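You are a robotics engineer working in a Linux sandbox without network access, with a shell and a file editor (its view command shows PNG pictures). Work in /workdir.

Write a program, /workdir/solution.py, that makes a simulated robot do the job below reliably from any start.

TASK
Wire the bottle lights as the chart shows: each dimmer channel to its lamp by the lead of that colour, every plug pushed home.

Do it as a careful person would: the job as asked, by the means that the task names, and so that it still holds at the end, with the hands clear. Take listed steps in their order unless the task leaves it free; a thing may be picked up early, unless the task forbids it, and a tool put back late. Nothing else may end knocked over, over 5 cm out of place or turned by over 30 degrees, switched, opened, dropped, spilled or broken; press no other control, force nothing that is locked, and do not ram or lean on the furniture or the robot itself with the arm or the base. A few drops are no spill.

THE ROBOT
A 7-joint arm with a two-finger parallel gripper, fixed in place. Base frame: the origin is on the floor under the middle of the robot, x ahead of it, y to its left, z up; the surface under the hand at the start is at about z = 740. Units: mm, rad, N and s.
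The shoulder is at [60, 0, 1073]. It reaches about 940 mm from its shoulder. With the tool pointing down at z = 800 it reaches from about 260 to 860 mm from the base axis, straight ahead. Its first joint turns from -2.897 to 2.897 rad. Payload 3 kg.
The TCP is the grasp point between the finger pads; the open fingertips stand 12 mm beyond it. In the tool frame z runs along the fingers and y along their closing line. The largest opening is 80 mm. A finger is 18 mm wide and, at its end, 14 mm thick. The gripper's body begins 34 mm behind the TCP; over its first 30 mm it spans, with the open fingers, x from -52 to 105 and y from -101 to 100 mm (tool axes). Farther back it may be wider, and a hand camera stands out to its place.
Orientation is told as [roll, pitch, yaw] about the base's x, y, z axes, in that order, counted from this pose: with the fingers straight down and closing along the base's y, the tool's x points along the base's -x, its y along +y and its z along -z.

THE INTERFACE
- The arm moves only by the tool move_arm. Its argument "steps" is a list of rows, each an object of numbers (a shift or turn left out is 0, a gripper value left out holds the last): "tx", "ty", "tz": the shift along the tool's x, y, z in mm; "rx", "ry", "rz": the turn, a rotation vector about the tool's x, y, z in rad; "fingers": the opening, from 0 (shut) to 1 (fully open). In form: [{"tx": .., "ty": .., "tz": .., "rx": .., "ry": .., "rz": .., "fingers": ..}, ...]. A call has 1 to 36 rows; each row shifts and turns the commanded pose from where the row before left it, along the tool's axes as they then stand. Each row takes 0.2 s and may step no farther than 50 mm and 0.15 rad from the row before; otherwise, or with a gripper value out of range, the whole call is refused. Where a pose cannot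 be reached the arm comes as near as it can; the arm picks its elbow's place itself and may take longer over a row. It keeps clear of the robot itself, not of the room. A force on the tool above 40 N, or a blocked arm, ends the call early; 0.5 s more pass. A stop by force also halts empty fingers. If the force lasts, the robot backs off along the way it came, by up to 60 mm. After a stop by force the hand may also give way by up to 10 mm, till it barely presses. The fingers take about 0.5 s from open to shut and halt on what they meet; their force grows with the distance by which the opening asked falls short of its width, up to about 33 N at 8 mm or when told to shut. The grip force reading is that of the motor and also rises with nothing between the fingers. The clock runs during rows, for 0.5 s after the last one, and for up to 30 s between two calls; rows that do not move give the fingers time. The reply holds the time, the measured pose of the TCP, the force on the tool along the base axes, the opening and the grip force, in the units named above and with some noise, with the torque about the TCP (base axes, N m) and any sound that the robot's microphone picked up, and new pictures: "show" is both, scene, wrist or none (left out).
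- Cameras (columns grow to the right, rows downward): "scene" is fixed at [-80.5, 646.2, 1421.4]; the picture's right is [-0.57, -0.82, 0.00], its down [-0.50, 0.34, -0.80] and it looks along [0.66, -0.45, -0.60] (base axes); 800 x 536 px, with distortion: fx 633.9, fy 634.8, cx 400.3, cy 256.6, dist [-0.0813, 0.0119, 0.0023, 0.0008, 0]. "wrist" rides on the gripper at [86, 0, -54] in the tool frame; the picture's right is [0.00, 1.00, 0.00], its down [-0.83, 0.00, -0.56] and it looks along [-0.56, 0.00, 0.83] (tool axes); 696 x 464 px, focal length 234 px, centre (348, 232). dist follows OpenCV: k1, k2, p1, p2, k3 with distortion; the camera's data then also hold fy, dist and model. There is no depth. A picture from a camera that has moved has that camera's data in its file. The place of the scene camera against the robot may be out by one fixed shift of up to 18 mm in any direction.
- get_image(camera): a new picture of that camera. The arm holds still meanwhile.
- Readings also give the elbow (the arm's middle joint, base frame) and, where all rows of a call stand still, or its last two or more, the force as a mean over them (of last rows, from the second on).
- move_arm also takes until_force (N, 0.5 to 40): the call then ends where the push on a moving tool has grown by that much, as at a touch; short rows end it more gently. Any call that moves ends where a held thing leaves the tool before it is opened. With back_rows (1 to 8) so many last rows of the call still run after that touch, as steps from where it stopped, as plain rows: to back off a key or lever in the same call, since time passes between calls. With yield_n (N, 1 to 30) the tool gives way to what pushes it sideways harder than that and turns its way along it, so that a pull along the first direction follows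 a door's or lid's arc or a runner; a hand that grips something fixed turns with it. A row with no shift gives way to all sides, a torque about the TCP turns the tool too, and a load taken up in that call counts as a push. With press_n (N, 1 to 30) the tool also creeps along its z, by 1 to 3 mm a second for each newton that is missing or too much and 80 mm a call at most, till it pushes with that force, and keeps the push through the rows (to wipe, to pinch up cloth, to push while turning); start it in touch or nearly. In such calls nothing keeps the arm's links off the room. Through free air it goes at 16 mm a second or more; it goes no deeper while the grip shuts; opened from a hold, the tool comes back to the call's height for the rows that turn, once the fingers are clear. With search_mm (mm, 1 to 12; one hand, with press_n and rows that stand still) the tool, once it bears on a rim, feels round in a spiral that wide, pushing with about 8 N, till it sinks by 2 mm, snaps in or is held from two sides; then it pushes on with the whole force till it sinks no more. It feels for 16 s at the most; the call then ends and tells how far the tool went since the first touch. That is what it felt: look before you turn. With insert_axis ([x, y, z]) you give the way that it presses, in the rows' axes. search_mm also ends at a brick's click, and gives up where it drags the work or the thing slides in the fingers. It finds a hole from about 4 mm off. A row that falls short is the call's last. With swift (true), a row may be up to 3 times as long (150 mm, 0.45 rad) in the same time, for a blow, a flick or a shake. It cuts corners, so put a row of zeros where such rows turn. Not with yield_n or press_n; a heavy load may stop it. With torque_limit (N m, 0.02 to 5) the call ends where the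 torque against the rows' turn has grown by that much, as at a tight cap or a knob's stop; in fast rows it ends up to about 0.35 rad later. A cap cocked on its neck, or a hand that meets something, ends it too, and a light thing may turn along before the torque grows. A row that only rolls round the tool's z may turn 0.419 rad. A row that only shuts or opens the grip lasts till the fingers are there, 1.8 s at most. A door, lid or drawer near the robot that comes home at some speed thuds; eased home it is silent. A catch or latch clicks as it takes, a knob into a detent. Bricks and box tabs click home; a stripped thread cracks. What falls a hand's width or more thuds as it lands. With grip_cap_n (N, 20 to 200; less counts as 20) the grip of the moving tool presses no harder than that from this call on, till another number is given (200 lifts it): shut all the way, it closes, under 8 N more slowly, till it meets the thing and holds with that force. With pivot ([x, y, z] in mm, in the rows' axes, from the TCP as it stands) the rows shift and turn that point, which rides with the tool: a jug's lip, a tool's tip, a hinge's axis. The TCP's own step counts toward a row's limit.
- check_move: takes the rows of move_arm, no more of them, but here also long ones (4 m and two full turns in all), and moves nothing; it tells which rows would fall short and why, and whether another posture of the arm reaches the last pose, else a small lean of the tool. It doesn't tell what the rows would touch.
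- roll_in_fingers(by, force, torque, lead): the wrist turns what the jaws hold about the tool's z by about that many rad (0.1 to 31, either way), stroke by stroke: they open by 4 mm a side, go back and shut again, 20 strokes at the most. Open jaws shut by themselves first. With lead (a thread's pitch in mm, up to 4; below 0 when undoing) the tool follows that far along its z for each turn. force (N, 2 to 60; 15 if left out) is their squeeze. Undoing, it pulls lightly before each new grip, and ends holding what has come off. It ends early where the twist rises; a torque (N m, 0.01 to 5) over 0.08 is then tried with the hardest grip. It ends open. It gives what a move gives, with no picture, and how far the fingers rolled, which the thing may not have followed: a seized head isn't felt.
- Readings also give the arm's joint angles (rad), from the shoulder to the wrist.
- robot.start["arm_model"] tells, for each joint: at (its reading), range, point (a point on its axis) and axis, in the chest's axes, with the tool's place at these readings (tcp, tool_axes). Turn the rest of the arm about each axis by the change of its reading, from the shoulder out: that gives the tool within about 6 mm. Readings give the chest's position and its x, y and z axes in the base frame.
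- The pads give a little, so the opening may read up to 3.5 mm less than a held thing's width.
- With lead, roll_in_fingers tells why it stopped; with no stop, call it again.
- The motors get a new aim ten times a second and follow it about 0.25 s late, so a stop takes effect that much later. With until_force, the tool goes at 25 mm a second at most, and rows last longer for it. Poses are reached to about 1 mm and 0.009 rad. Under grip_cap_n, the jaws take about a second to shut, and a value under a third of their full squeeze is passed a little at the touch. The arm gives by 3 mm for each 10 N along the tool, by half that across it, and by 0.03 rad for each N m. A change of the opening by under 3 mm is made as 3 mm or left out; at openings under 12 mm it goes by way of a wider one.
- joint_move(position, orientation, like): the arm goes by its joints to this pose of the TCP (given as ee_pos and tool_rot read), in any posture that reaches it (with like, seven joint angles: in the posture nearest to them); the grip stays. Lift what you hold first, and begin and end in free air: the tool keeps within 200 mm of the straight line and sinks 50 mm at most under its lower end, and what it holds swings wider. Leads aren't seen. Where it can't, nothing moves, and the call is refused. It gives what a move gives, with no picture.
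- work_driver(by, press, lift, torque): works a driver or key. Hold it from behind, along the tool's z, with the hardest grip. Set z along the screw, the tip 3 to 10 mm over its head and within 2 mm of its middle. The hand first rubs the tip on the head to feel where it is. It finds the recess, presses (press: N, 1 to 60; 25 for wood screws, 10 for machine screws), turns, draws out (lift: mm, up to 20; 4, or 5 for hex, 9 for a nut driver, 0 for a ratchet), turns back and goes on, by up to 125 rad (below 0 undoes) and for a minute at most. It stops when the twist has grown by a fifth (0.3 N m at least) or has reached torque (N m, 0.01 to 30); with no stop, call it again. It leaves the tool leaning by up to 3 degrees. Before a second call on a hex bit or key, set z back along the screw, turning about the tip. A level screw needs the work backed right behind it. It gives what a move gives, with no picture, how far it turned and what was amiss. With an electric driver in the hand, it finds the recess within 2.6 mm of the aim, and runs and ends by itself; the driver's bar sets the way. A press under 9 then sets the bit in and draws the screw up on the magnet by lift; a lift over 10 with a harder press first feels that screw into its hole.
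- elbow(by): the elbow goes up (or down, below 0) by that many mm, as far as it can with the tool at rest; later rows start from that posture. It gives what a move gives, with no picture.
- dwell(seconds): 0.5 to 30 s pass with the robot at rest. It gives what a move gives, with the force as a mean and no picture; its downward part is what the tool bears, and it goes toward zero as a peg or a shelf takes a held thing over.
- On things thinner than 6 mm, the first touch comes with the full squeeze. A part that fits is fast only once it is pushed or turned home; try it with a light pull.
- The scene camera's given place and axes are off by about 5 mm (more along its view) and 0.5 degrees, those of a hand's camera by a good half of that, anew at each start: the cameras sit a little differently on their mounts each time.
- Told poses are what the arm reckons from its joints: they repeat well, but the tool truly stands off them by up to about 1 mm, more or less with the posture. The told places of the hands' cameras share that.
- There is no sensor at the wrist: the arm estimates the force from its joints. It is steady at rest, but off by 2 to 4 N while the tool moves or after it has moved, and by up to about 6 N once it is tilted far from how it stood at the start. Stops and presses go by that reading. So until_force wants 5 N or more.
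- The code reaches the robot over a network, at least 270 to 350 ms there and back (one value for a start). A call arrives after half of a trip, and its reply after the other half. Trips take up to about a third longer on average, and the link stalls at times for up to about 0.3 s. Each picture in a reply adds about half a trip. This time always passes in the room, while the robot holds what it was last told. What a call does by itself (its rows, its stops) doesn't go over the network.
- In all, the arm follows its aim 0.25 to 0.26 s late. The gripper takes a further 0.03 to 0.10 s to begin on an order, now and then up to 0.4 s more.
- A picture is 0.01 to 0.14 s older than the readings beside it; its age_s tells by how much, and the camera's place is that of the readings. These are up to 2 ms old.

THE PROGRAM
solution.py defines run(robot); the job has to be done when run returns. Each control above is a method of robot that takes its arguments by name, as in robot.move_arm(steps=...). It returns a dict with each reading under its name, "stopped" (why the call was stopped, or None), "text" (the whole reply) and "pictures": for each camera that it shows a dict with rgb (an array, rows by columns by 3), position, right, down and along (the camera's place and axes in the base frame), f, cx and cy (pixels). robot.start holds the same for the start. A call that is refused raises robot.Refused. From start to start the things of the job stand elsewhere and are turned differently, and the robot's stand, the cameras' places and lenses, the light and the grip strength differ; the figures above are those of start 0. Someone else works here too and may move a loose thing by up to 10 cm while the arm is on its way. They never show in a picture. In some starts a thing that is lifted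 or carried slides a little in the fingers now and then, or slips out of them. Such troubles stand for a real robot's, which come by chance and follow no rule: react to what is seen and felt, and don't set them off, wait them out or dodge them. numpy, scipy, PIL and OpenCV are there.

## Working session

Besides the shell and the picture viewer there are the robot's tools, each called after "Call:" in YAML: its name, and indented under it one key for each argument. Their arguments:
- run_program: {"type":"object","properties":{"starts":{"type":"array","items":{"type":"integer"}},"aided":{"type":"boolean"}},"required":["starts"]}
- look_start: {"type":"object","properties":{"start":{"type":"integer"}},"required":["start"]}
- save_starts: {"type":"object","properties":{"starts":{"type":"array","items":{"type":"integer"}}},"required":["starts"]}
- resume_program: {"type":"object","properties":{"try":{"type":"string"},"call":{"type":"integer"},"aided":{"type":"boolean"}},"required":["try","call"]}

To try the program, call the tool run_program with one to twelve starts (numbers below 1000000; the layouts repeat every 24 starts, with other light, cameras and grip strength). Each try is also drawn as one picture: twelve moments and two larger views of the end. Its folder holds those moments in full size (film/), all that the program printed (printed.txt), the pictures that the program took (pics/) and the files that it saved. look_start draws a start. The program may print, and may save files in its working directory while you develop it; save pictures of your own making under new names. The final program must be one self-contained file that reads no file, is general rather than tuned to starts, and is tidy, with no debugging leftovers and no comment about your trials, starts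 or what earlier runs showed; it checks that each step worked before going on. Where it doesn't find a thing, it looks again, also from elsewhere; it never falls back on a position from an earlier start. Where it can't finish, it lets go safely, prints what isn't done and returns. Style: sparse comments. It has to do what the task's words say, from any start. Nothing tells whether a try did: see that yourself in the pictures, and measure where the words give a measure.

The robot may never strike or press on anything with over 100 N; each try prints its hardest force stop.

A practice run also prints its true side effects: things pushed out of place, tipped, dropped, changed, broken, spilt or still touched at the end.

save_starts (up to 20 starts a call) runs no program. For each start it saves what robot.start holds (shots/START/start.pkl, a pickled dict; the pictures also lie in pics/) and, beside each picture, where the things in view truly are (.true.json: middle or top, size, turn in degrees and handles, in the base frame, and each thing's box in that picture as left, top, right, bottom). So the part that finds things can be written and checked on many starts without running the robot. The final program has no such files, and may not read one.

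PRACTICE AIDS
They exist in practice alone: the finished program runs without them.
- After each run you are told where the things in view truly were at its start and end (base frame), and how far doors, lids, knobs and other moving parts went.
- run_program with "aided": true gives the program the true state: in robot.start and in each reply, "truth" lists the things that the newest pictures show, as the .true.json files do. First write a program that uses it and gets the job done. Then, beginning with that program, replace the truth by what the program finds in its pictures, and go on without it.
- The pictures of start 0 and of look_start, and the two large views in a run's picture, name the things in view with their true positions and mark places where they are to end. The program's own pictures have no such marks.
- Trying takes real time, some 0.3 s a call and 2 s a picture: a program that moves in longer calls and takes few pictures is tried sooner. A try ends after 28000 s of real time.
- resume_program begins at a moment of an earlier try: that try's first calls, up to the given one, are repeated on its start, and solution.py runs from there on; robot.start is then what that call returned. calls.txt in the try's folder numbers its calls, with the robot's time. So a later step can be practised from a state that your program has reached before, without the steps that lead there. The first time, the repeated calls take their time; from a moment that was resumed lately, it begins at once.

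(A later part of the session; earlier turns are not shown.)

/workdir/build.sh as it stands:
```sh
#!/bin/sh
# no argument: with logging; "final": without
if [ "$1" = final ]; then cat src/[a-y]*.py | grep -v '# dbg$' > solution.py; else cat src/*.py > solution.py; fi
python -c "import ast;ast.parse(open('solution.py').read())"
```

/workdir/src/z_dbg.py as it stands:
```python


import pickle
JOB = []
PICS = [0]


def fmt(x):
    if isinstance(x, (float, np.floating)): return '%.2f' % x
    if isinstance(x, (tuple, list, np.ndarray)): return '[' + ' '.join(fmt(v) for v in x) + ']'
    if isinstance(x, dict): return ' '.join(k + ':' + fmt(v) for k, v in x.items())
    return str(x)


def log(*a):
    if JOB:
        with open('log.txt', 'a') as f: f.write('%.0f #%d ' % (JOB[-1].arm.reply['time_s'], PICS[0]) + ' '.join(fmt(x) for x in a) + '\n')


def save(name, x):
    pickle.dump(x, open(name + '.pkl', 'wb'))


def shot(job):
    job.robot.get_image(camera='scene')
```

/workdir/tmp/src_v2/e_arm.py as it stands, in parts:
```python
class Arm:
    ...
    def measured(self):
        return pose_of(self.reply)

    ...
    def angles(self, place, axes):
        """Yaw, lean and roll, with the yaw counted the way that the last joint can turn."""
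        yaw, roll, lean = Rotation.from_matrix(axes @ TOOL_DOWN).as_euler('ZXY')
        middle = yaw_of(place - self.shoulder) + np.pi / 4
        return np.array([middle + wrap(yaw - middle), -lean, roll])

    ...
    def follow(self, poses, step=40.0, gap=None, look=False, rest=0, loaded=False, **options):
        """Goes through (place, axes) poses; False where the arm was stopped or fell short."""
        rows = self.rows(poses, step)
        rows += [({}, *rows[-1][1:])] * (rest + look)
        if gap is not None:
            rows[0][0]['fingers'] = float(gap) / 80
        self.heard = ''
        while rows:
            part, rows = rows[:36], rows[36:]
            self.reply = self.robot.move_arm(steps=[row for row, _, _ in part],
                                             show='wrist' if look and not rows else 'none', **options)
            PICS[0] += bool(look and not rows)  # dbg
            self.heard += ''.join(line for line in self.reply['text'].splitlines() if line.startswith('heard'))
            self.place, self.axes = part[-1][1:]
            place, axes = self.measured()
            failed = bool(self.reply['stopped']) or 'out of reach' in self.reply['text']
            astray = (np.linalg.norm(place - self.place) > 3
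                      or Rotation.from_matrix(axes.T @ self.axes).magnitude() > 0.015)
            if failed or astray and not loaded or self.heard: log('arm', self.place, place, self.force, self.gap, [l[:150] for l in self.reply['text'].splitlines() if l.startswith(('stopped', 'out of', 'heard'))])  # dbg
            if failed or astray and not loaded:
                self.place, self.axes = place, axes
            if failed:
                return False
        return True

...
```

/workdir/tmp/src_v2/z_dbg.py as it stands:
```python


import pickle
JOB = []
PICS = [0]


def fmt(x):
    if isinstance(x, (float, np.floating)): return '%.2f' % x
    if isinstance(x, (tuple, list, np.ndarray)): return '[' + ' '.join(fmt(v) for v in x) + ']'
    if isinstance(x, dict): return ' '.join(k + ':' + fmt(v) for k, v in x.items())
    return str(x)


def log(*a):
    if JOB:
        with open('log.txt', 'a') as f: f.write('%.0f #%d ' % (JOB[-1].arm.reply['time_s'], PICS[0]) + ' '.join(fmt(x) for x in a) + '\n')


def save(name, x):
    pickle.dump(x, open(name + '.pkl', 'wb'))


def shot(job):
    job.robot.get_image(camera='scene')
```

Call:
run_program:
  starts: [42]

```text
start 42: the program ran to its end; ended at 94 s after 44 calls; force stops 0; side effects: none; picture: runs/013_start42/film.png
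truly, at the start (base frame, mm): red lead middle [475.0, 341.0, 743.0]; red plug middle [485.0, 446.0, 748.0], turned -24.0 degrees; red plug middle [544.0, 433.0, 747.0], turned -23.0 degrees; yellow lead middle [201.0, 473.0, 744.0]; yellow plug middle [144.0, 572.0, 747.0], turned 15.0 degrees; yellow plug middle [205.0, 580.0, 747.0], turned 13.0 degrees; blue lead middle [279.0, 493.0, 745.0]; blue plug middle [279.0, 603.0, 747.0], turned -17.0 degrees; blue plug middle [342.0, 586.0, 747.0], turned -18.0 degrees; white lead middle [674.0, 395.0, 743.0]; white plug middle [637.0, 500.0, 747.0], turned 2.0 degrees; white plug middle [703.0, 502.0, 747.0], turned 2.0 degrees; green lead middle [26.0, 451.0, 742.0]; green plug middle [19.0, 562.0, 747.0], turned -13.0 degrees; green plug middle [82.0, 547.0, 747.0], turned -13.0 degrees; orange lead middle [420.0, 413.0, 743.0]
truly, at the end (base frame, mm): red lead middle [475.0, 341.0, 743.0]; red plug middle [485.0, 446.0, 748.0], turned -24.0 degrees; red plug middle [544.0, 433.0, 747.0], turned -23.0 degrees; yellow lead middle [201.0, 473.0, 744.0]; yellow plug middle [144.0, 572.0, 747.0], turned 15.0 degrees; yellow plug middle [205.0, 580.0, 747.0], turned 13.0 degrees; blue lead middle [279.0, 493.0, 745.0]; blue plug middle [279.0, 603.0, 747.0], turned -17.0 degrees; blue plug middle [342.0, 586.0, 747.0], turned -18.0 degrees; white lead middle [674.0, 395.0, 743.0]; white plug middle [637.0, 500.0, 747.0], turned 2.0 degrees; white plug middle [703.0, 502.0, 747.0], turned 2.0 degrees; green lead middle [26.0, 451.0, 742.0]; green plug middle [19.0, 562.0, 747.0], turned -13.0 degrees; green plug middle [82.0, 547.0, 747.0], turned -13.0 degrees; orange lead middle [420.0, 413.0, 743.0]
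340.] []
  check every row is in reach
top [ 2.27 -0.06 -0.61  1.98 -0.17  0.92  0.43] [  66.   67. 1393.] []
lay0 [ 1.8  -0.19 -0.8   2.01 -0.4   1.2   1.33] [ 119.    9. 1394.] []
lay1 [ 1.22  0.67 -0.64  1.92  0.36  0.53  0.61] [ 193.  214. 1281.] []
socket [ 0.75  0.79 -0.04  1.52  0.27  0.63 -0.79] [ 268.  192. 1236.] []
survey end [1.44 0.47 0.06 1.74 0.01 1.08 0.18] [  84.  217. 1316.] []
over green [ 1.77  0.34 -0.15  2.36 -0.33  0.15  0.65] [  36.  180. 1344.] []
  check every row is in reach
top [ 1.65 -0.05 -0.    1.99 -0.13  0.91  0.4 ] [  55.   65. 1393.] []
lay0 [ 1.62 -0.17 -0.01  2.03 -0.25  1.34  1.87] [  59.   29. 1398.] []
lay1 [ 1.42  0.22 -0.29  2.43 -0.4   0.47  1.69] [ 105.  142. 1364.] []
socket [ 0.9   0.53  0.29  2.07 -0.32  0.33  0.11] [ 183.  193. 1306.] []
survey end [ 1.06  0.53  0.49  1.73 -0.24  1.1   0.33] [ 134.  213. 1309.] []
over green [ 1.34  0.35  0.23  2.32 -0.76  0.22  0.96] [  84.  184. 1342.] []
  check every row is in reach
top [ 1.12 -0.07  0.51  2.   -0.08  0.9   0.37] [  46.   64. 1393.] []
lay0 [ 0.79 -0.21  0.27  2.09 -0.2   1.18  1.32] [  52.   24. 1399.] []
lay1 [ 0.65  0.44  0.04  2.09 -0.45  0.49  1.25] [ 225.  128. 1325.] []
socket [ 0.32  0.79  0.56  1.72 -0.47  0.56 -0.24] [ 306.  126. 1246.] []
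over green [ 1.23  0.37  0.34  2.31 -0.86  0.26  1.04] [  96.  185. 1340.] []
  check every row is in reach
elbow 100 [ 1.22  0.37  0.35  2.31 -0.85  0.25  1.03] [  97.  185. 1340.] ['out of reach, approached as far as the arm can: row 1']
  check every row is in reach
elbow 100 [ 1.22  0.37  0.35  2.31 -0.85  0.25  1.03] [  97.  185. 1340.] ['out of reach, approached as far as the arm can: row 1']
  check every row is in reach
elbow -100 [ 0.4   0.92  1.25  2.23 -1.55  0.85  1.33] [ 276.  177. 1243.] []
  check every row is in reach
elbow -100 [ 0.29  1.32  1.43  2.24 -1.78  1.21  1.3 ] [ 332.  168. 1139.] []
  check every row is in reach
elbow 100 [ 0.4   0.93  1.25  2.23 -1.55  0.85  1.33] [ 276.  177. 1242.] []
  check every row is in reach
elbow 100 [ 1.16  0.38  0.41  2.3  -0.9   0.27  1.06] [ 105.  185. 1339.] []
  check every row is in reach
time_s: 93.3
ee_pos: [20.5, 562.9, 860.0]
tool_rot: [0.004, -0.321, 1.306]
wrist_force: [-1.6, -1.3, 1.1]
ft_torque: [0.28, -0.11, -0.2]
finger_gap: 79.9
grasp_force: 0.0
joint angles: [1.159, 0.379, 0.412, 2.299, -0.901, 0.272, 1.061]
elbow: [105.0, 185.2, 1339.3]
chest position: [-0.2, -0.1, 1072.9]
chest axes: [[1.0, 0.0, 0.0], [0.0, 1.0, 0.0], [0.0, 0.0, 1.0]]
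```

```bash
cd /workdir && python - <<'EOF'
p='src/e_arm.py';s=open(p).read()
s=s.replace("""            PICS[0] += bool(look and not rows)  # dbg
""","""            PICS[0] += bool(look and not rows); jlog(self)  # dbg
""")
open(p,'w').write(s)
open('src/z_dbg.py','a').write('''

STOP_AT = [1e9]


def jlog(arm):
    r = arm.reply
    with open('joints.txt', 'a') as f: f.write('%.0f #%d %s %s %s\\n' % (r['time_s'], PICS[0], fmt(r['joint angles']), fmt(r['ee_pos']), fmt(arm.angles(*arm.measured()))))
    if r['time_s'] > STOP_AT[0]: raise SystemExit
''')
EOF
sh build.sh; cat >> solution.py <<'EOF'
STOP_AT[0]=330
_run=run
def run(robot):
    try: _run(robot)
    except SystemExit: pass
EOF
```

```text
(no output)
```

Call:
run_program:
  starts: [41]

```text
start 41: the program ran to its end; ended at 331 s after 138 calls; force stops 0; side effects: none; picture: runs/014_start41/film.png
truly, at the start (base frame, mm): red lead middle [516.0, 320.0, 743.0]; red plug middle [498.0, 430.0, 747.0], turned -8.0 degrees; red plug middle [563.0, 421.0, 747.0], turned -8.0 degrees; yellow lead middle [170.0, 369.0, 743.0]; yellow plug middle [142.0, 477.0, 747.0], turned -2.0 degrees; yellow plug middle [207.0, 474.0, 747.0], turned -2.0 degrees; blue lead middle [286.0, 424.0, 743.0]; blue plug middle [259.0, 532.0, 747.0], turned -3.0 degrees; blue plug middle [325.0, 528.0, 747.0], turned -3.0 degrees; white lead middle [660.0, 211.0, 741.0]; white plug middle [595.0, 301.0, 747.0], turned 18.0 degrees; white plug middle [657.0, 322.0, 747.0], turned 18.0 degrees; green lead middle [123.0, 477.0, 743.0]; green plug middle [118.0, 561.0, 747.0], turned 15.0 degrees; green plug middle [182.0, 577.0, 747.0], turned 15.0 degrees; orange lead middle [375.0, 372.0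, 743.0]
truly, at the end (base frame, mm): red lead middle [528.0, 319.0, 743.0]; red plug middle [500.0, 430.0, 748.0], turned 2.0 degrees; red plug middle [565.0, 421.0, 748.0], turned 0.0 degrees; yellow lead middle [170.0, 369.0, 743.0]; yellow plug middle [142.0, 477.0, 747.0], turned -2.0 degrees; yellow plug middle [207.0, 474.0, 747.0], turned -2.0 degrees; blue lead middle [286.0, 424.0, 743.0]; blue plug middle [259.0, 532.0, 747.0], turned -3.0 degrees; blue plug middle [325.0, 528.0, 747.0], turned -3.0 degrees; white lead middle [660.0, 211.0, 741.0]; white plug middle [594.0, 301.0, 748.0], turned 18.0 degrees; white plug middle [657.0, 322.0, 747.0], turned 18.0 degrees; green lead middle [123.0, 477.0, 743.0]; green plug middle [118.0, 561.0, 747.0], turned 15.0 degrees; green plug middle [182.0, 577.0, 747.0], turned 15.0 degrees; orange lead middle [492.0, 335.0, 758.0]
```

```bash
cd /workdir && grep -E "snap|box|unplug|SETB" runs/014_start41/log.txt | cut -c1-80; python - <<'EOF'
import numpy as np,re
last=None
for l in open('runs/014_start41/joints.txt'):
    q=np.array(re.search(r'\[(.*?)\]',l)[1].split(),float)
    if last is None or np.abs(q-last).max()>0.35: print(re.sub(r'(\d\d)\.\d\d',r'\1',l.strip()));last=q
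EOF
```

```text
87 #16 box RUM [0.55 -0.74] 0.04
102 #17 arm [635.56 484.82 786.14] [635.40 481.60 785.00] [-5.80 -9.60 5.50] 13.
103 #17 snap RUM -1.9:1 -0.4:4 -0.3:4 1.0:6 1.9:9 2.8:12 4.2:10 5.9:10 end 7.3:1
116 #21 unplug orange
180 #23 box RUM [-7.92 2.22] 0.13
205 #24 nosnap RUM -1.7:-0 0.3:-1 1.3:-1 2.9:0 4.1:-1 5.9:0 5.9:5 5.9:8 5.8:14 5
224 #28 SETBACK orange the socket is not where it was
295 #40 SETBACK orange the socket is not where it was
4 #1 [1.13 0.00 -0.15 2.21 -0.04 1.02 -0.31] [349 417 1009] [1.30 -0.10 0.00]
6 #2 [1.13 0.38 -0.12 2.23 0.17 0.45 -0.45] [365 476 849] [1.32 0.10 0.00]
9 #3 [1.45 0.35 -0.27 2.30 0.12 0.41 0.38] [278 499 849] [0.72 0.10 0.00]
12 #4 [1.42 0.34 -0.07 2.52 -0.07 -0.12 0.11] [169 517 840] [1.32 0.40 0.00]
15 #5 [0.37 0.52 0.47 2.06 -0.24 0.58 -0.93] [452 454 849] [1.92 0.10 0.00]
17 #6 [0.69 0.56 -0.03 2.10 -0.39 0.08 -0.32] [555 416 839] [1.32 0.30 -0.30]
23 #8 [0.42 0.57 0.23 1.60 -0.24 1.11 -0.56] [614 371 935] [1.31 -0.15 0.00]
28 #10 [0.70 0.16 0.47 2.24 -0.12 0.91 -0.07] [266 465 935] [1.31 -0.15 0.00]
30 #11 [0.98 0.32 0.53 2.04 -0.16 0.98 0.29] [104 560 935] [1.31 -0.15 0.00]
34 #12 [0.70 0.42 0.35 2.17 -0.26 0.53 0.02] [338 499 849] [1.22 0.05 0.00]
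38 #14 [0.65 0.50 0.28 2.27 -0.30 0.16 -0.04] [378 481 816] [1.22 0.26 0.00]
64 #14 [0.36 -0.27 0.53 2.16 0.27 0.96 -0.45] [367 437 1162] [1.21 0.27 0.00]
69 #14 [0.00 -0.39 0.73 2.19 0.06 1.11 0.95] [418 339 1161] [-0.26 0.25 -0.00]
77 #14 [-0.05 0.56 0.55 2.00 -0.83 0.61 1.34] [621 285 863] [-0.26 0.25 0.00]
84 #14 [-0.15 0.98 0.91 1.74 -0.90 0.68 -0.17] [598 435 838] [1.31 0.26 0.00]
110 #18 [-0.09 0.81 0.93 1.56 -0.74 1.27 -0.30] [614 371 933] [1.31 -0.15 -0.00]
114 #20 [-0.08 0.49 1.28 2.21 -0.57 1.03 0.26] [266 464 933] [1.31 -0.15 0.00]
116 #21 [0.44 0.62 1.15 2.00 -0.59 1.10 0.58] [105 559 932] [1.31 -0.15 0.00]
122 #21 [0.02 1.07 0.87 1.45 -0.81 0.81 -0.26] [637 483 851] [1.31 0.25 0.00]
146 #21 [-0.28 0.84 0.99 1.83 -0.79 0.73 -0.27] [609 393 899] [1.31 0.25 -0.01]
158 #21 [-0.53 0.57 1.38 1.63 -0.46 1.18 -0.43] [603 374 1162] [1.31 0.26 -0.00]
163 #21 [-1.47 0.40 2.42 2.17 -0.53 1.24 1.41] [415 339 1161] [-0.27 0.25 0.00]
170 #21 [-1.97 -0.60 2.46 2.05 0.38 0.47 0.55] [620 284 864] [-0.27 0.25 0.00]
177 #21 [-1.92 -0.80 2.51 1.74 0.94 0.70 -1.24] [597 436 839] [1.31 0.25 -0.00]
203 #24 [-1.98 -1.09 2.49 1.39 0.99 0.81 -1.16] [635 478 783] [1.31 0.21 0.00]
213 #24 [-1.85 -0.82 2.42 1.74 0.99 0.76 -1.26] [593 430 841] [1.31 0.23 -0.00]
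242 #29 [-2.08 -1.04 2.20 1.15 0.67 1.38 -1.09] [710 345 935] [1.30 -0.15 -0.00]
244 #30 [-1.43 -0.67 2.00 1.97 0.58 1.07 -1.01] [516 356 934] [1.31 -0.15 -0.00]
247 #31 [-1.06 -0.61 1.98 2.03 0.57 1.07 -0.68] [360 471 934] [1.31 -0.15 -0.01]
249 #32 [-0.32 -0.42 1.65 2.37 0.51 0.96 -0.35] [168 450 933] [1.31 -0.14 -0.01]
251 #33 [-0.57 -0.39 2.20 2.10 0.43 1.00 0.07] [-4.80 538 932] [1.31 -0.15 -0.00]
260 #34 [-1.25 -0.21 2.17 2.62 0.55 0.44 -1.78] [344 321 848] [2.21 0.05 -0.00]
265 #36 [-1.68 -0.42 2.49 2.35 0.81 0.72 -2.62] [383 346 813] [2.76 0.26 -0.00]
284 #36 [-1.49 -0.75 2.29 1.99 1.16 0.67 -1.26] [478 467 839] [1.31 0.25 -0.00]
303 #40 [-1.33 -0.52 2.24 2.35 1.24 0.50 -1.40] [410 384 839] [1.30 0.26 -0.00]
315 #41 [-1.75 -0.89 2.10 1.57 0.67 1.24 -1.07] [614 371 934] [1.31 -0.15 0.00]
317 #42 [-1.32 -0.75 2.04 1.81 0.64 1.17 -0.83] [452 466 934] [1.31 -0.15 -0.00]
320 #43 [-0.71 -0.55 1.81 2.21 0.59 1.04 -0.57] [266 465 933] [1.31 -0.15 -0.01]
322 #44 [-0.77 -0.47 2.19 2.02 0.46 1.04 -0.14] [105 560 933] [1.31 -0.15 -0.01]
325 #45 [-1.02 -0.54 2.33 2.19 0.69 0.63 -0.70] [213 535 849] [1.52 0.05 -0.00]
329 #47 [-1.21 -0.58 2.50 2.21 1.10 0.40 -1.13] [258 529 814] [1.52 0.24 -0.00]
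```

```bash
cd /workdir && f() { awk -v a=$2 -v b=$3 '$1>=a && $1<=b' runs/012_start$1/log.txt | grep -v -E ' (pull|lay|survey) | arm .*\]$' | cut -c1-175; }; t=$(grep -m1 nosnap runs/012_start36/log.txt | cut -d' ' -f1); f 36 $((t-65)) $((t+85)); echo; t=$(grep -m1 nosnap runs/012_start46/log.txt | cut -d' ' -f1); f 46 $((t-90)) $((t+120))
```

```text
989 #137 move yellow VODKA 5.31 False
1000 #140 grasp yellow [-149.69 315.04] 750.75 pitch 17.07 match 0.96 0.97 cost 6.68 gap 28 [-0.00 0.33 0.00]
1007 #140 gripped 13.80 [-0.87 0.38 -0.15] [0.70 -0.10 2.20]
1020 #142 rings 2 0.19
1020 #142 box VODKA [-0.15 0.35] -0.16
1024 #143 hold yellow 0.89 [-0.05 0.51 12.02] shift [0.88 0.51 3.95] pitch -26.89 -0.14 gap 13.80
1027 #143 aim VODKA [-0.00 0.49 0.00] 571.03 [0.36 -0.07 -0.49]
1041 #143 nosnap VODKA -1.6:1 -0.1:-1 1.4:-1 2.7:1 3.3:2 3.3:5 3.3:13 3.3:16 5.1:18 6.5:15 7.4:16 9.0:20 10.7:16 11.8:16
1054 #145 rings 2 0.25
1054 #145 box VODKA [6.41 2.51] -0.27
1058 #146 hold yellow 0.91 [-0.39 0.58 11.48] shift [-0.34 0.08 -0.54] pitch 11.26 -0.08 gap 13.80
1060 #146 aim VODKA [-0.00 0.29 0.00] 602.08 [0.01 0.55 -0.38]
1074 #146 nosnap VODKA -1.9:0 -0.0:2 1.4:2 3.0:0 3.0:5 3.0:8 3.0:15 3.0:18 5.0:20 7.4:15 8.6:17 10.1:16 12.1:16
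1085 #148 rings 2 0.13
1085 #148 box VODKA [8.53 2.69] -0.40
1089 #149 hold yellow 0.89 [-1.76 0.47 8.48] shift [-1.37 -0.11 -3.00] pitch 28.64 -0.20 gap 13.90
1089 #149 SETBACK yellow the plug sits too crooked in the fingers to reach its socket
1120 #154 move yellow VODKA 5.43 False

704 #98 move blue SODA 19.00 True
712 #101 grasp blue [-59.97 29.73] 747.05 pitch 0.18 match 0.97 0.99 cost 3.00 gap 21 [0.00 0.25 0.00]
719 #101 gripped 13.50 [1.84 0.49 0.00] [0.50 1.30 0.30]
728 #101 held back [0.70 1.50 -3.40] 13.50
764 #103 rings 4 0.24
764 #103 box SODA [0.06 0.19] 0.19
767 #104 hold blue 0.68 [1.83 0.42 12.94] shift [0.69 0.42 3.98] pitch 16.09 0.12 gap 13.70
770 #104 aim SODA [0.00 -0.03 0.00] 616.07 [0.04 -0.25 0.71]
787 #104 nosnap SODA -2.1:-0 -0.5:-1 1.4:-0 2.2:-0 4.2:0 4.1:4 4.4:10 4.4:15 4.4:20 5.6:20 7.7:18 9.2:17 10.5:18 11.9:19 12.8:22 14.9:21
798 #106 rings 4 0.42
798 #106 box SODA [7.44 2.27] -2.25
801 #107 hold blue 0.82 [2.30 0.52 19.83] shift [0.47 0.10 6.89] pitch -28.91 -0.01 gap 13.80
804 #107 aim SODA [0.00 0.48 0.00] 538.80 [-0.63 -0.10 0.44]
824 #107 nosnap SODA -1.9:1 -0.1:1 1.3:0 2.1:-0 3.7:-1 5.4:-0 6.7:0 8.1:1 10.3:1 10.9:1 13.2:1 13.9:1 14.4:7 14.4:11 14.4:15 14.4:18 17.4:14 18.7:13
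837 #109 rings 4 0.32
837 #109 box SODA [3.96 0.84] -3.42
840 #110 hold blue 0.82 [2.41 0.54 21.27] shift [0.12 0.02 1.44] pitch -3.03 0.37 gap 13.80
843 #110 aim SODA [0.00 0.54 0.00] 534.82 [-0.19 -0.20 0.20]
861 #110 nosnap SODA -2.0:-0 -1.0:0 1.7:-0 2.9:-0 4.1:-1 5.8:-1 7.5:-2 8.5:-1 10.4:-0 11.8:-1 13.4:-1 14.4:-1 15.3:3 16.5:4 16.6:10 17.2:12 19.0:11
874 #112 rings 4 0.19
874 #112 box SODA [2.66 0.71] -4.23
877 #113 hold blue 0.86 [2.68 0.28 22.63] shift [0.26 -0.26 1.36] pitch -1.72 0.06 gap 13.80
880 #113 aim SODA [0.00 0.55 0.00] 533.69 [-0.69 0.49 -0.45]
898 #113 nosnap SODA -1.7:-0 -0.5:1 1.3:1 3.2:2 3.9:2 6.0:2 7.1:2 9.0:3 10.6:3 12.2:3 13.5:3 14.9:3 16.6:2 17.0:4 17.1:12 17.4:14 19.3:13
```

```bash
cd /workdir && ls && wc -l src/*.py && cat build.sh && cat src/a_core.py src/e_arm.py
```

```text
arm0.py
brief.sh
build.sh
col1.py
dev.py
ev.py
ex1.py
ex2.py
ex3.py
land.py
lib0.py
meas.py
mont.py
pics
runs
shots
show.py
snaps.py
solution.py
src
start0
t1.py
t10.py
t11.py
t12.py
t13.py
t14.py
t15.py
t16.py
t17.py
t18.py
t19.py
t2.py
t20.py
t21.py
t22.py
t23.py
t24.py
t25.py
t3.py
t4.py
t5.py
t6.py
t7.py
t8.py
t9.py
tmp
  118 src/a_core.py
  165 src/b_boxes.py
  217 src/c_leads.py
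   81 src/d_grasp.py
  112 src/e_arm.py
  486 src/f_job.py
   34 src/z_dbg.py
 1213 total
#!/bin/sh
# no argument: with logging; "final": without
if [ "$1" = final ]; then cat src/[a-y]*.py | grep -v '# dbg$' > solution.py; else cat src/*.py > solution.py; fi
python -c "import ast;ast.parse(open('solution.py').read())"
"""Wires the bottle lights: each dimmer channel to its lamp by the lead that the chart names."""
import itertools

import cv2
import numpy as np
from scipy import ndimage
from scipy.optimize import least_squares
from scipy.spatial.transform import Rotation

# The chart (lead: channel, lamp) and the labels on the boxes, from left to right.
CHART = {'red': ('1', 'SCHNAPPS'), 'yellow': ('2', 'VODKA'), 'blue': ('3', 'SODA'),
         'white': ('4', 'BELLINI'), 'green': ('5', 'GIN'), 'orange': ('6', 'RUM')}
LABELS = (('VODKA', 'SCHNAPPS', 'BELLINI'), ('1', '2', '3', '4', '5', '6'), ('SODA', 'RUM', 'GIN'))
COLOURS = tuple(CHART)

# Sizes in mm. A plug's place is the middle of its barrel.
TABLE = 740.0
SOCKET_Z = TABLE + 36.0
BOX_TOP = TABLE + 72.0
BOX_DEPTH = 96.0
BOX_WIDTHS = (230.0, 240.0, 230.0)
BOX_PITCHES = (74.0, 36.0, 74.0)
BOX_SPACING = 260.0
STRIP_DEPTH, STRIP_HALF = 290.0, 590.0
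DISC_R = 32.0
BARREL_R, BARREL_HALF = 7.5, 13.5
SLEEVE, PIN = 12.0, 9.0
CORD_R, CORD_LENGTH = 2.25, 360.0

UP = np.array([0.0, 0.0, 1.0])
TOOL_DOWN = np.diag([-1.0, 1.0, -1.0])


def unit(v):
    return v / np.linalg.norm(v, axis=-1, keepdims=True)


def heading(yaw):
    return np.array([np.cos(yaw), np.sin(yaw), 0.0])


def yaw_of(v):
    return float(np.arctan2(v[1], v[0]))


def wrap(angle):
    return (angle + np.pi) % (2 * np.pi) - np.pi


def turn(vector):
    return Rotation.from_rotvec(vector).as_matrix()


def tool_axes(yaw, lean=0.0, roll=0.0):
    """Fingers down and facing along yaw; lean swings their tips forward, roll to the left."""
    return Rotation.from_euler('ZXY', [yaw, roll, -lean]).as_matrix() @ TOOL_DOWN


def pose_of(reply):
    axes = Rotation.from_euler('xyz', reply['tool_rot']).as_matrix() @ TOOL_DOWN
    return np.array(reply['ee_pos'], float), axes


class View:
    """A picture with its camera. mount corrects a hand camera: shift and turn in its own axes."""

    def __init__(self, picture, mount=None):
        self.rgb = np.ascontiguousarray(picture['rgb'])
        self.gray = cv2.cvtColor(self.rgb, cv2.COLOR_RGB2GRAY).astype(np.float32)
        self.focal = np.array([picture['f'], picture.get('fy', picture['f'])], float)
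        self.middle = np.array([picture['cx'], picture['cy']], float) - 0.5
        self.dist = np.array(picture.get('dist', np.zeros(5)), float)
        self.told_place = np.array(picture['position'], float)
        told = np.array([picture['right'], picture['down'], picture['along']], float).T
        self.told_axes = Rotation.from_matrix(told).as_matrix()
        self.set_mount(np.zeros(6) if mount is None else mount)

    def set_mount(self, mount):
        self.place = self.told_place + self.told_axes @ mount[:3]
        self.axes = self.told_axes @ turn(mount[3:])

    def depth(self, points):
        return (np.asarray(points) - self.place) @ self.axes[:, 2]

    def project(self, points):
        local = (np.asarray(points, float) - self.place) @ self.axes
        xy = local[..., :2] / np.maximum(local[..., 2:], 1e-3)
        if self.dist.any():
            k1, k2, p1, p2, k3 = self.dist
            x, y = np.moveaxis(np.clip(xy, -1.5, 1.5), -1, 0)
            r2 = x * x + y * y
            gain = 1 + r2 * (k1 + r2 * (k2 + r2 * k3))
            xy = np.stack([x * gain + 2 * p1 * x * y + p2 * (r2 + 2 * x * x),
                           y * gain + 2 * p2 * x * y + p1 * (r2 + 2 * y * y)], -1)
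        return np.clip(xy * self.focal + self.middle, -3e4, 3e4)

    def rays(self, pixels):
        xy = (np.asarray(pixels, float) - self.middle) / self.focal
        if self.dist.any():
            xy = cv2.undistortPoints(xy.reshape(-1, 1, 2), np.eye(3), self.dist).reshape(xy.shape)
        return unit(np.concatenate([xy, np.ones_like(xy[..., :1])], -1) @ self.axes.T)

    def at_height(self, pixels, z):
        rays = self.rays(pixels)
        return self.place + rays * (z - self.place[2]) / np.minimum(rays[..., 2:], -1e-3)

    def sample(self, image, points, outside=0, how=cv2.INTER_LINEAR):
        """The image's values at a 2-D array of points."""
        return cv2.remap(image, self.project(points).astype(np.float32), None, how,
                         borderMode=cv2.BORDER_CONSTANT, borderValue=outside)


def grid(origin, across, down, half_width, half_height, step):
    u = np.arange(-round(half_width / step), round(half_width / step) + 1) * step
    v = np.arange(-round(half_height / step), round(half_height / step) + 1) * step
    return origin + u[None, :, None] * across + v[:, None, None] * down




class Arm:
    """Moves the tool through poses in the base frame and keeps track of the commanded pose."""
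    REACH, SAFE_Z = 702.0, BOX_TOP + 28

    def __init__(self, robot):
        self.robot, self.reply = robot, robot.start
        self.place, self.axes = pose_of(robot.start)
        self.shoulder = np.add(robot.start['chest position'],
                               np.dot(robot.start['arm_model']['point'][1], robot.start['chest axes']))
        self.heard = ''

    @property
    def gap(self):
        return self.reply['finger_gap']

    @property
    def force(self):
        return np.array(self.reply['wrist_force'], float)

    def measured(self):
        return pose_of(self.reply)

    def stretch(self, place, axes):
        """The distance from shoulder to wrist that a pose needs."""
        span = place - 207 * axes[:, 2] - self.shoulder
        along = span @ axes[:, 2]
        return np.hypot(along, np.linalg.norm(span - along * axes[:, 2]) - 88)

    def angles(self, place, axes):
        """Yaw, lean and roll, with the yaw counted the way that the last joint can turn."""
        yaw, roll, lean = Rotation.from_matrix(axes @ TOOL_DOWN).as_euler('ZXY')
        middle = yaw_of(place - self.shoulder) + np.pi / 4
        return np.array([middle + wrap(yaw - middle), -lean, roll])

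    def reaches(self, place, axes):
        twist = self.angles(place, axes)[0] - yaw_of(place - self.shoulder) - np.pi / 4
        return self.stretch(place, axes) < self.REACH and abs(twist) < 2.68

    def eased(self, place, axes):
        """The axes, tilted outward as far as it takes to reach place."""
        hinge = unit(np.cross(place - self.shoulder, UP))
        tilted = (turn(tilt * hinge) @ axes for tilt in np.arange(0, 0.9, 0.01))
        return next((t for t in tilted if self.stretch(place, t) < self.REACH), axes)

    def rows(self, poses, step):
        place, axes, rows = self.place, self.axes, []
        for goal, goal_axes in poses:
            start, angles = place, self.angles(place, axes)
            change = np.zeros(3) if goal_axes is None else self.angles(goal, goal_axes) - angles
            count = int(max(1, np.ceil(np.linalg.norm(goal - start) / step), np.ceil(np.linalg.norm(change) / 0.1)))
            for part in np.arange(1, count + 1) / count:
                there = start + part * (goal - start)
                twist = Rotation.from_matrix(axes.T @ self.eased(there, tool_axes(*angles + part * change))).as_rotvec()
                twist *= min(1, 0.149 / max(np.linalg.norm(twist), 1e-9))
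                values = np.concatenate([axes.T @ (there - place), twist])
                place, axes = there, axes @ turn(twist)
                rows.append((dict(zip(('tx', 'ty', 'tz', 'rx', 'ry', 'rz'), map(float, values))), place, axes))
        return rows

    def follow(self, poses, step=40.0, gap=None, look=False, rest=0, loaded=False, **options):
        """Goes through (place, axes) poses; False where the arm was stopped or fell short."""
        rows = self.rows(poses, step)
        rows += [({}, *rows[-1][1:])] * (rest + look)
        if gap is not None:
            rows[0][0]['fingers'] = float(gap) / 80
        self.heard = ''
        while rows:
            part, rows = rows[:36], rows[36:]
            self.reply = self.robot.move_arm(steps=[row for row, _, _ in part],
                                             show='wrist' if look and not rows else 'none', **options)
            PICS[0] += bool(look and not rows); jlog(self)  # dbg
            self.heard += ''.join(line for line in self.reply['text'].splitlines() if line.startswith('heard'))
            self.place, self.axes = part[-1][1:]
            place, axes = self.measured()
            failed = bool(self.reply['stopped']) or 'out of reach' in self.reply['text']
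            astray = (np.linalg.norm(place - self.place) > 3
                      or Rotation.from_matrix(axes.T @ self.axes).magnitude() > 0.015)
            if failed or astray and not loaded or self.heard: log('arm', self.place, place, self.force, self.gap, [l[:150] for l in self.reply['text'].splitlines() if l.startswith(('stopped', 'out of', 'heard'))])  # dbg
            if failed or astray and not loaded:
                self.place, self.axes = place, axes
            if failed:
                return False
        return True

    def go(self, place, axes=None, **options):
        return self.follow([(place, axes)], **options)

    def carry(self, poses):
        """Goes through poses slowly; False as soon as something holds the hand back or its load is lost."""
        free = self.force
        for pose in poses:
            for _ in range(5):
                if self.follow([pose], until_force=7):
                    break
                self.go(self.place, rest=1)
                log('held back', self.force - free, self.gap)  # dbg
                if np.linalg.norm(self.force - free) > 5.5 or self.gap < 0.5:
                    return False
            else:
                return False
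        return True

    def travel(self, place, axes, **options):
        """Goes to a pose without passing lower than the tops of the boxes on the way."""
        way = [(np.array([*self.place[:2], self.SAFE_Z]), None)] * bool(self.place[2] < self.SAFE_Z - 3)
        way += [(np.array([*place[:2], self.SAFE_Z]), axes)] * bool(place[2] < self.SAFE_Z - 3)
        return self.follow(way + [(place, axes)], **options)

    def grip(self, gap, **options):
        return self.go(self.place, gap=gap, rest=2, loaded=True, **options)
```

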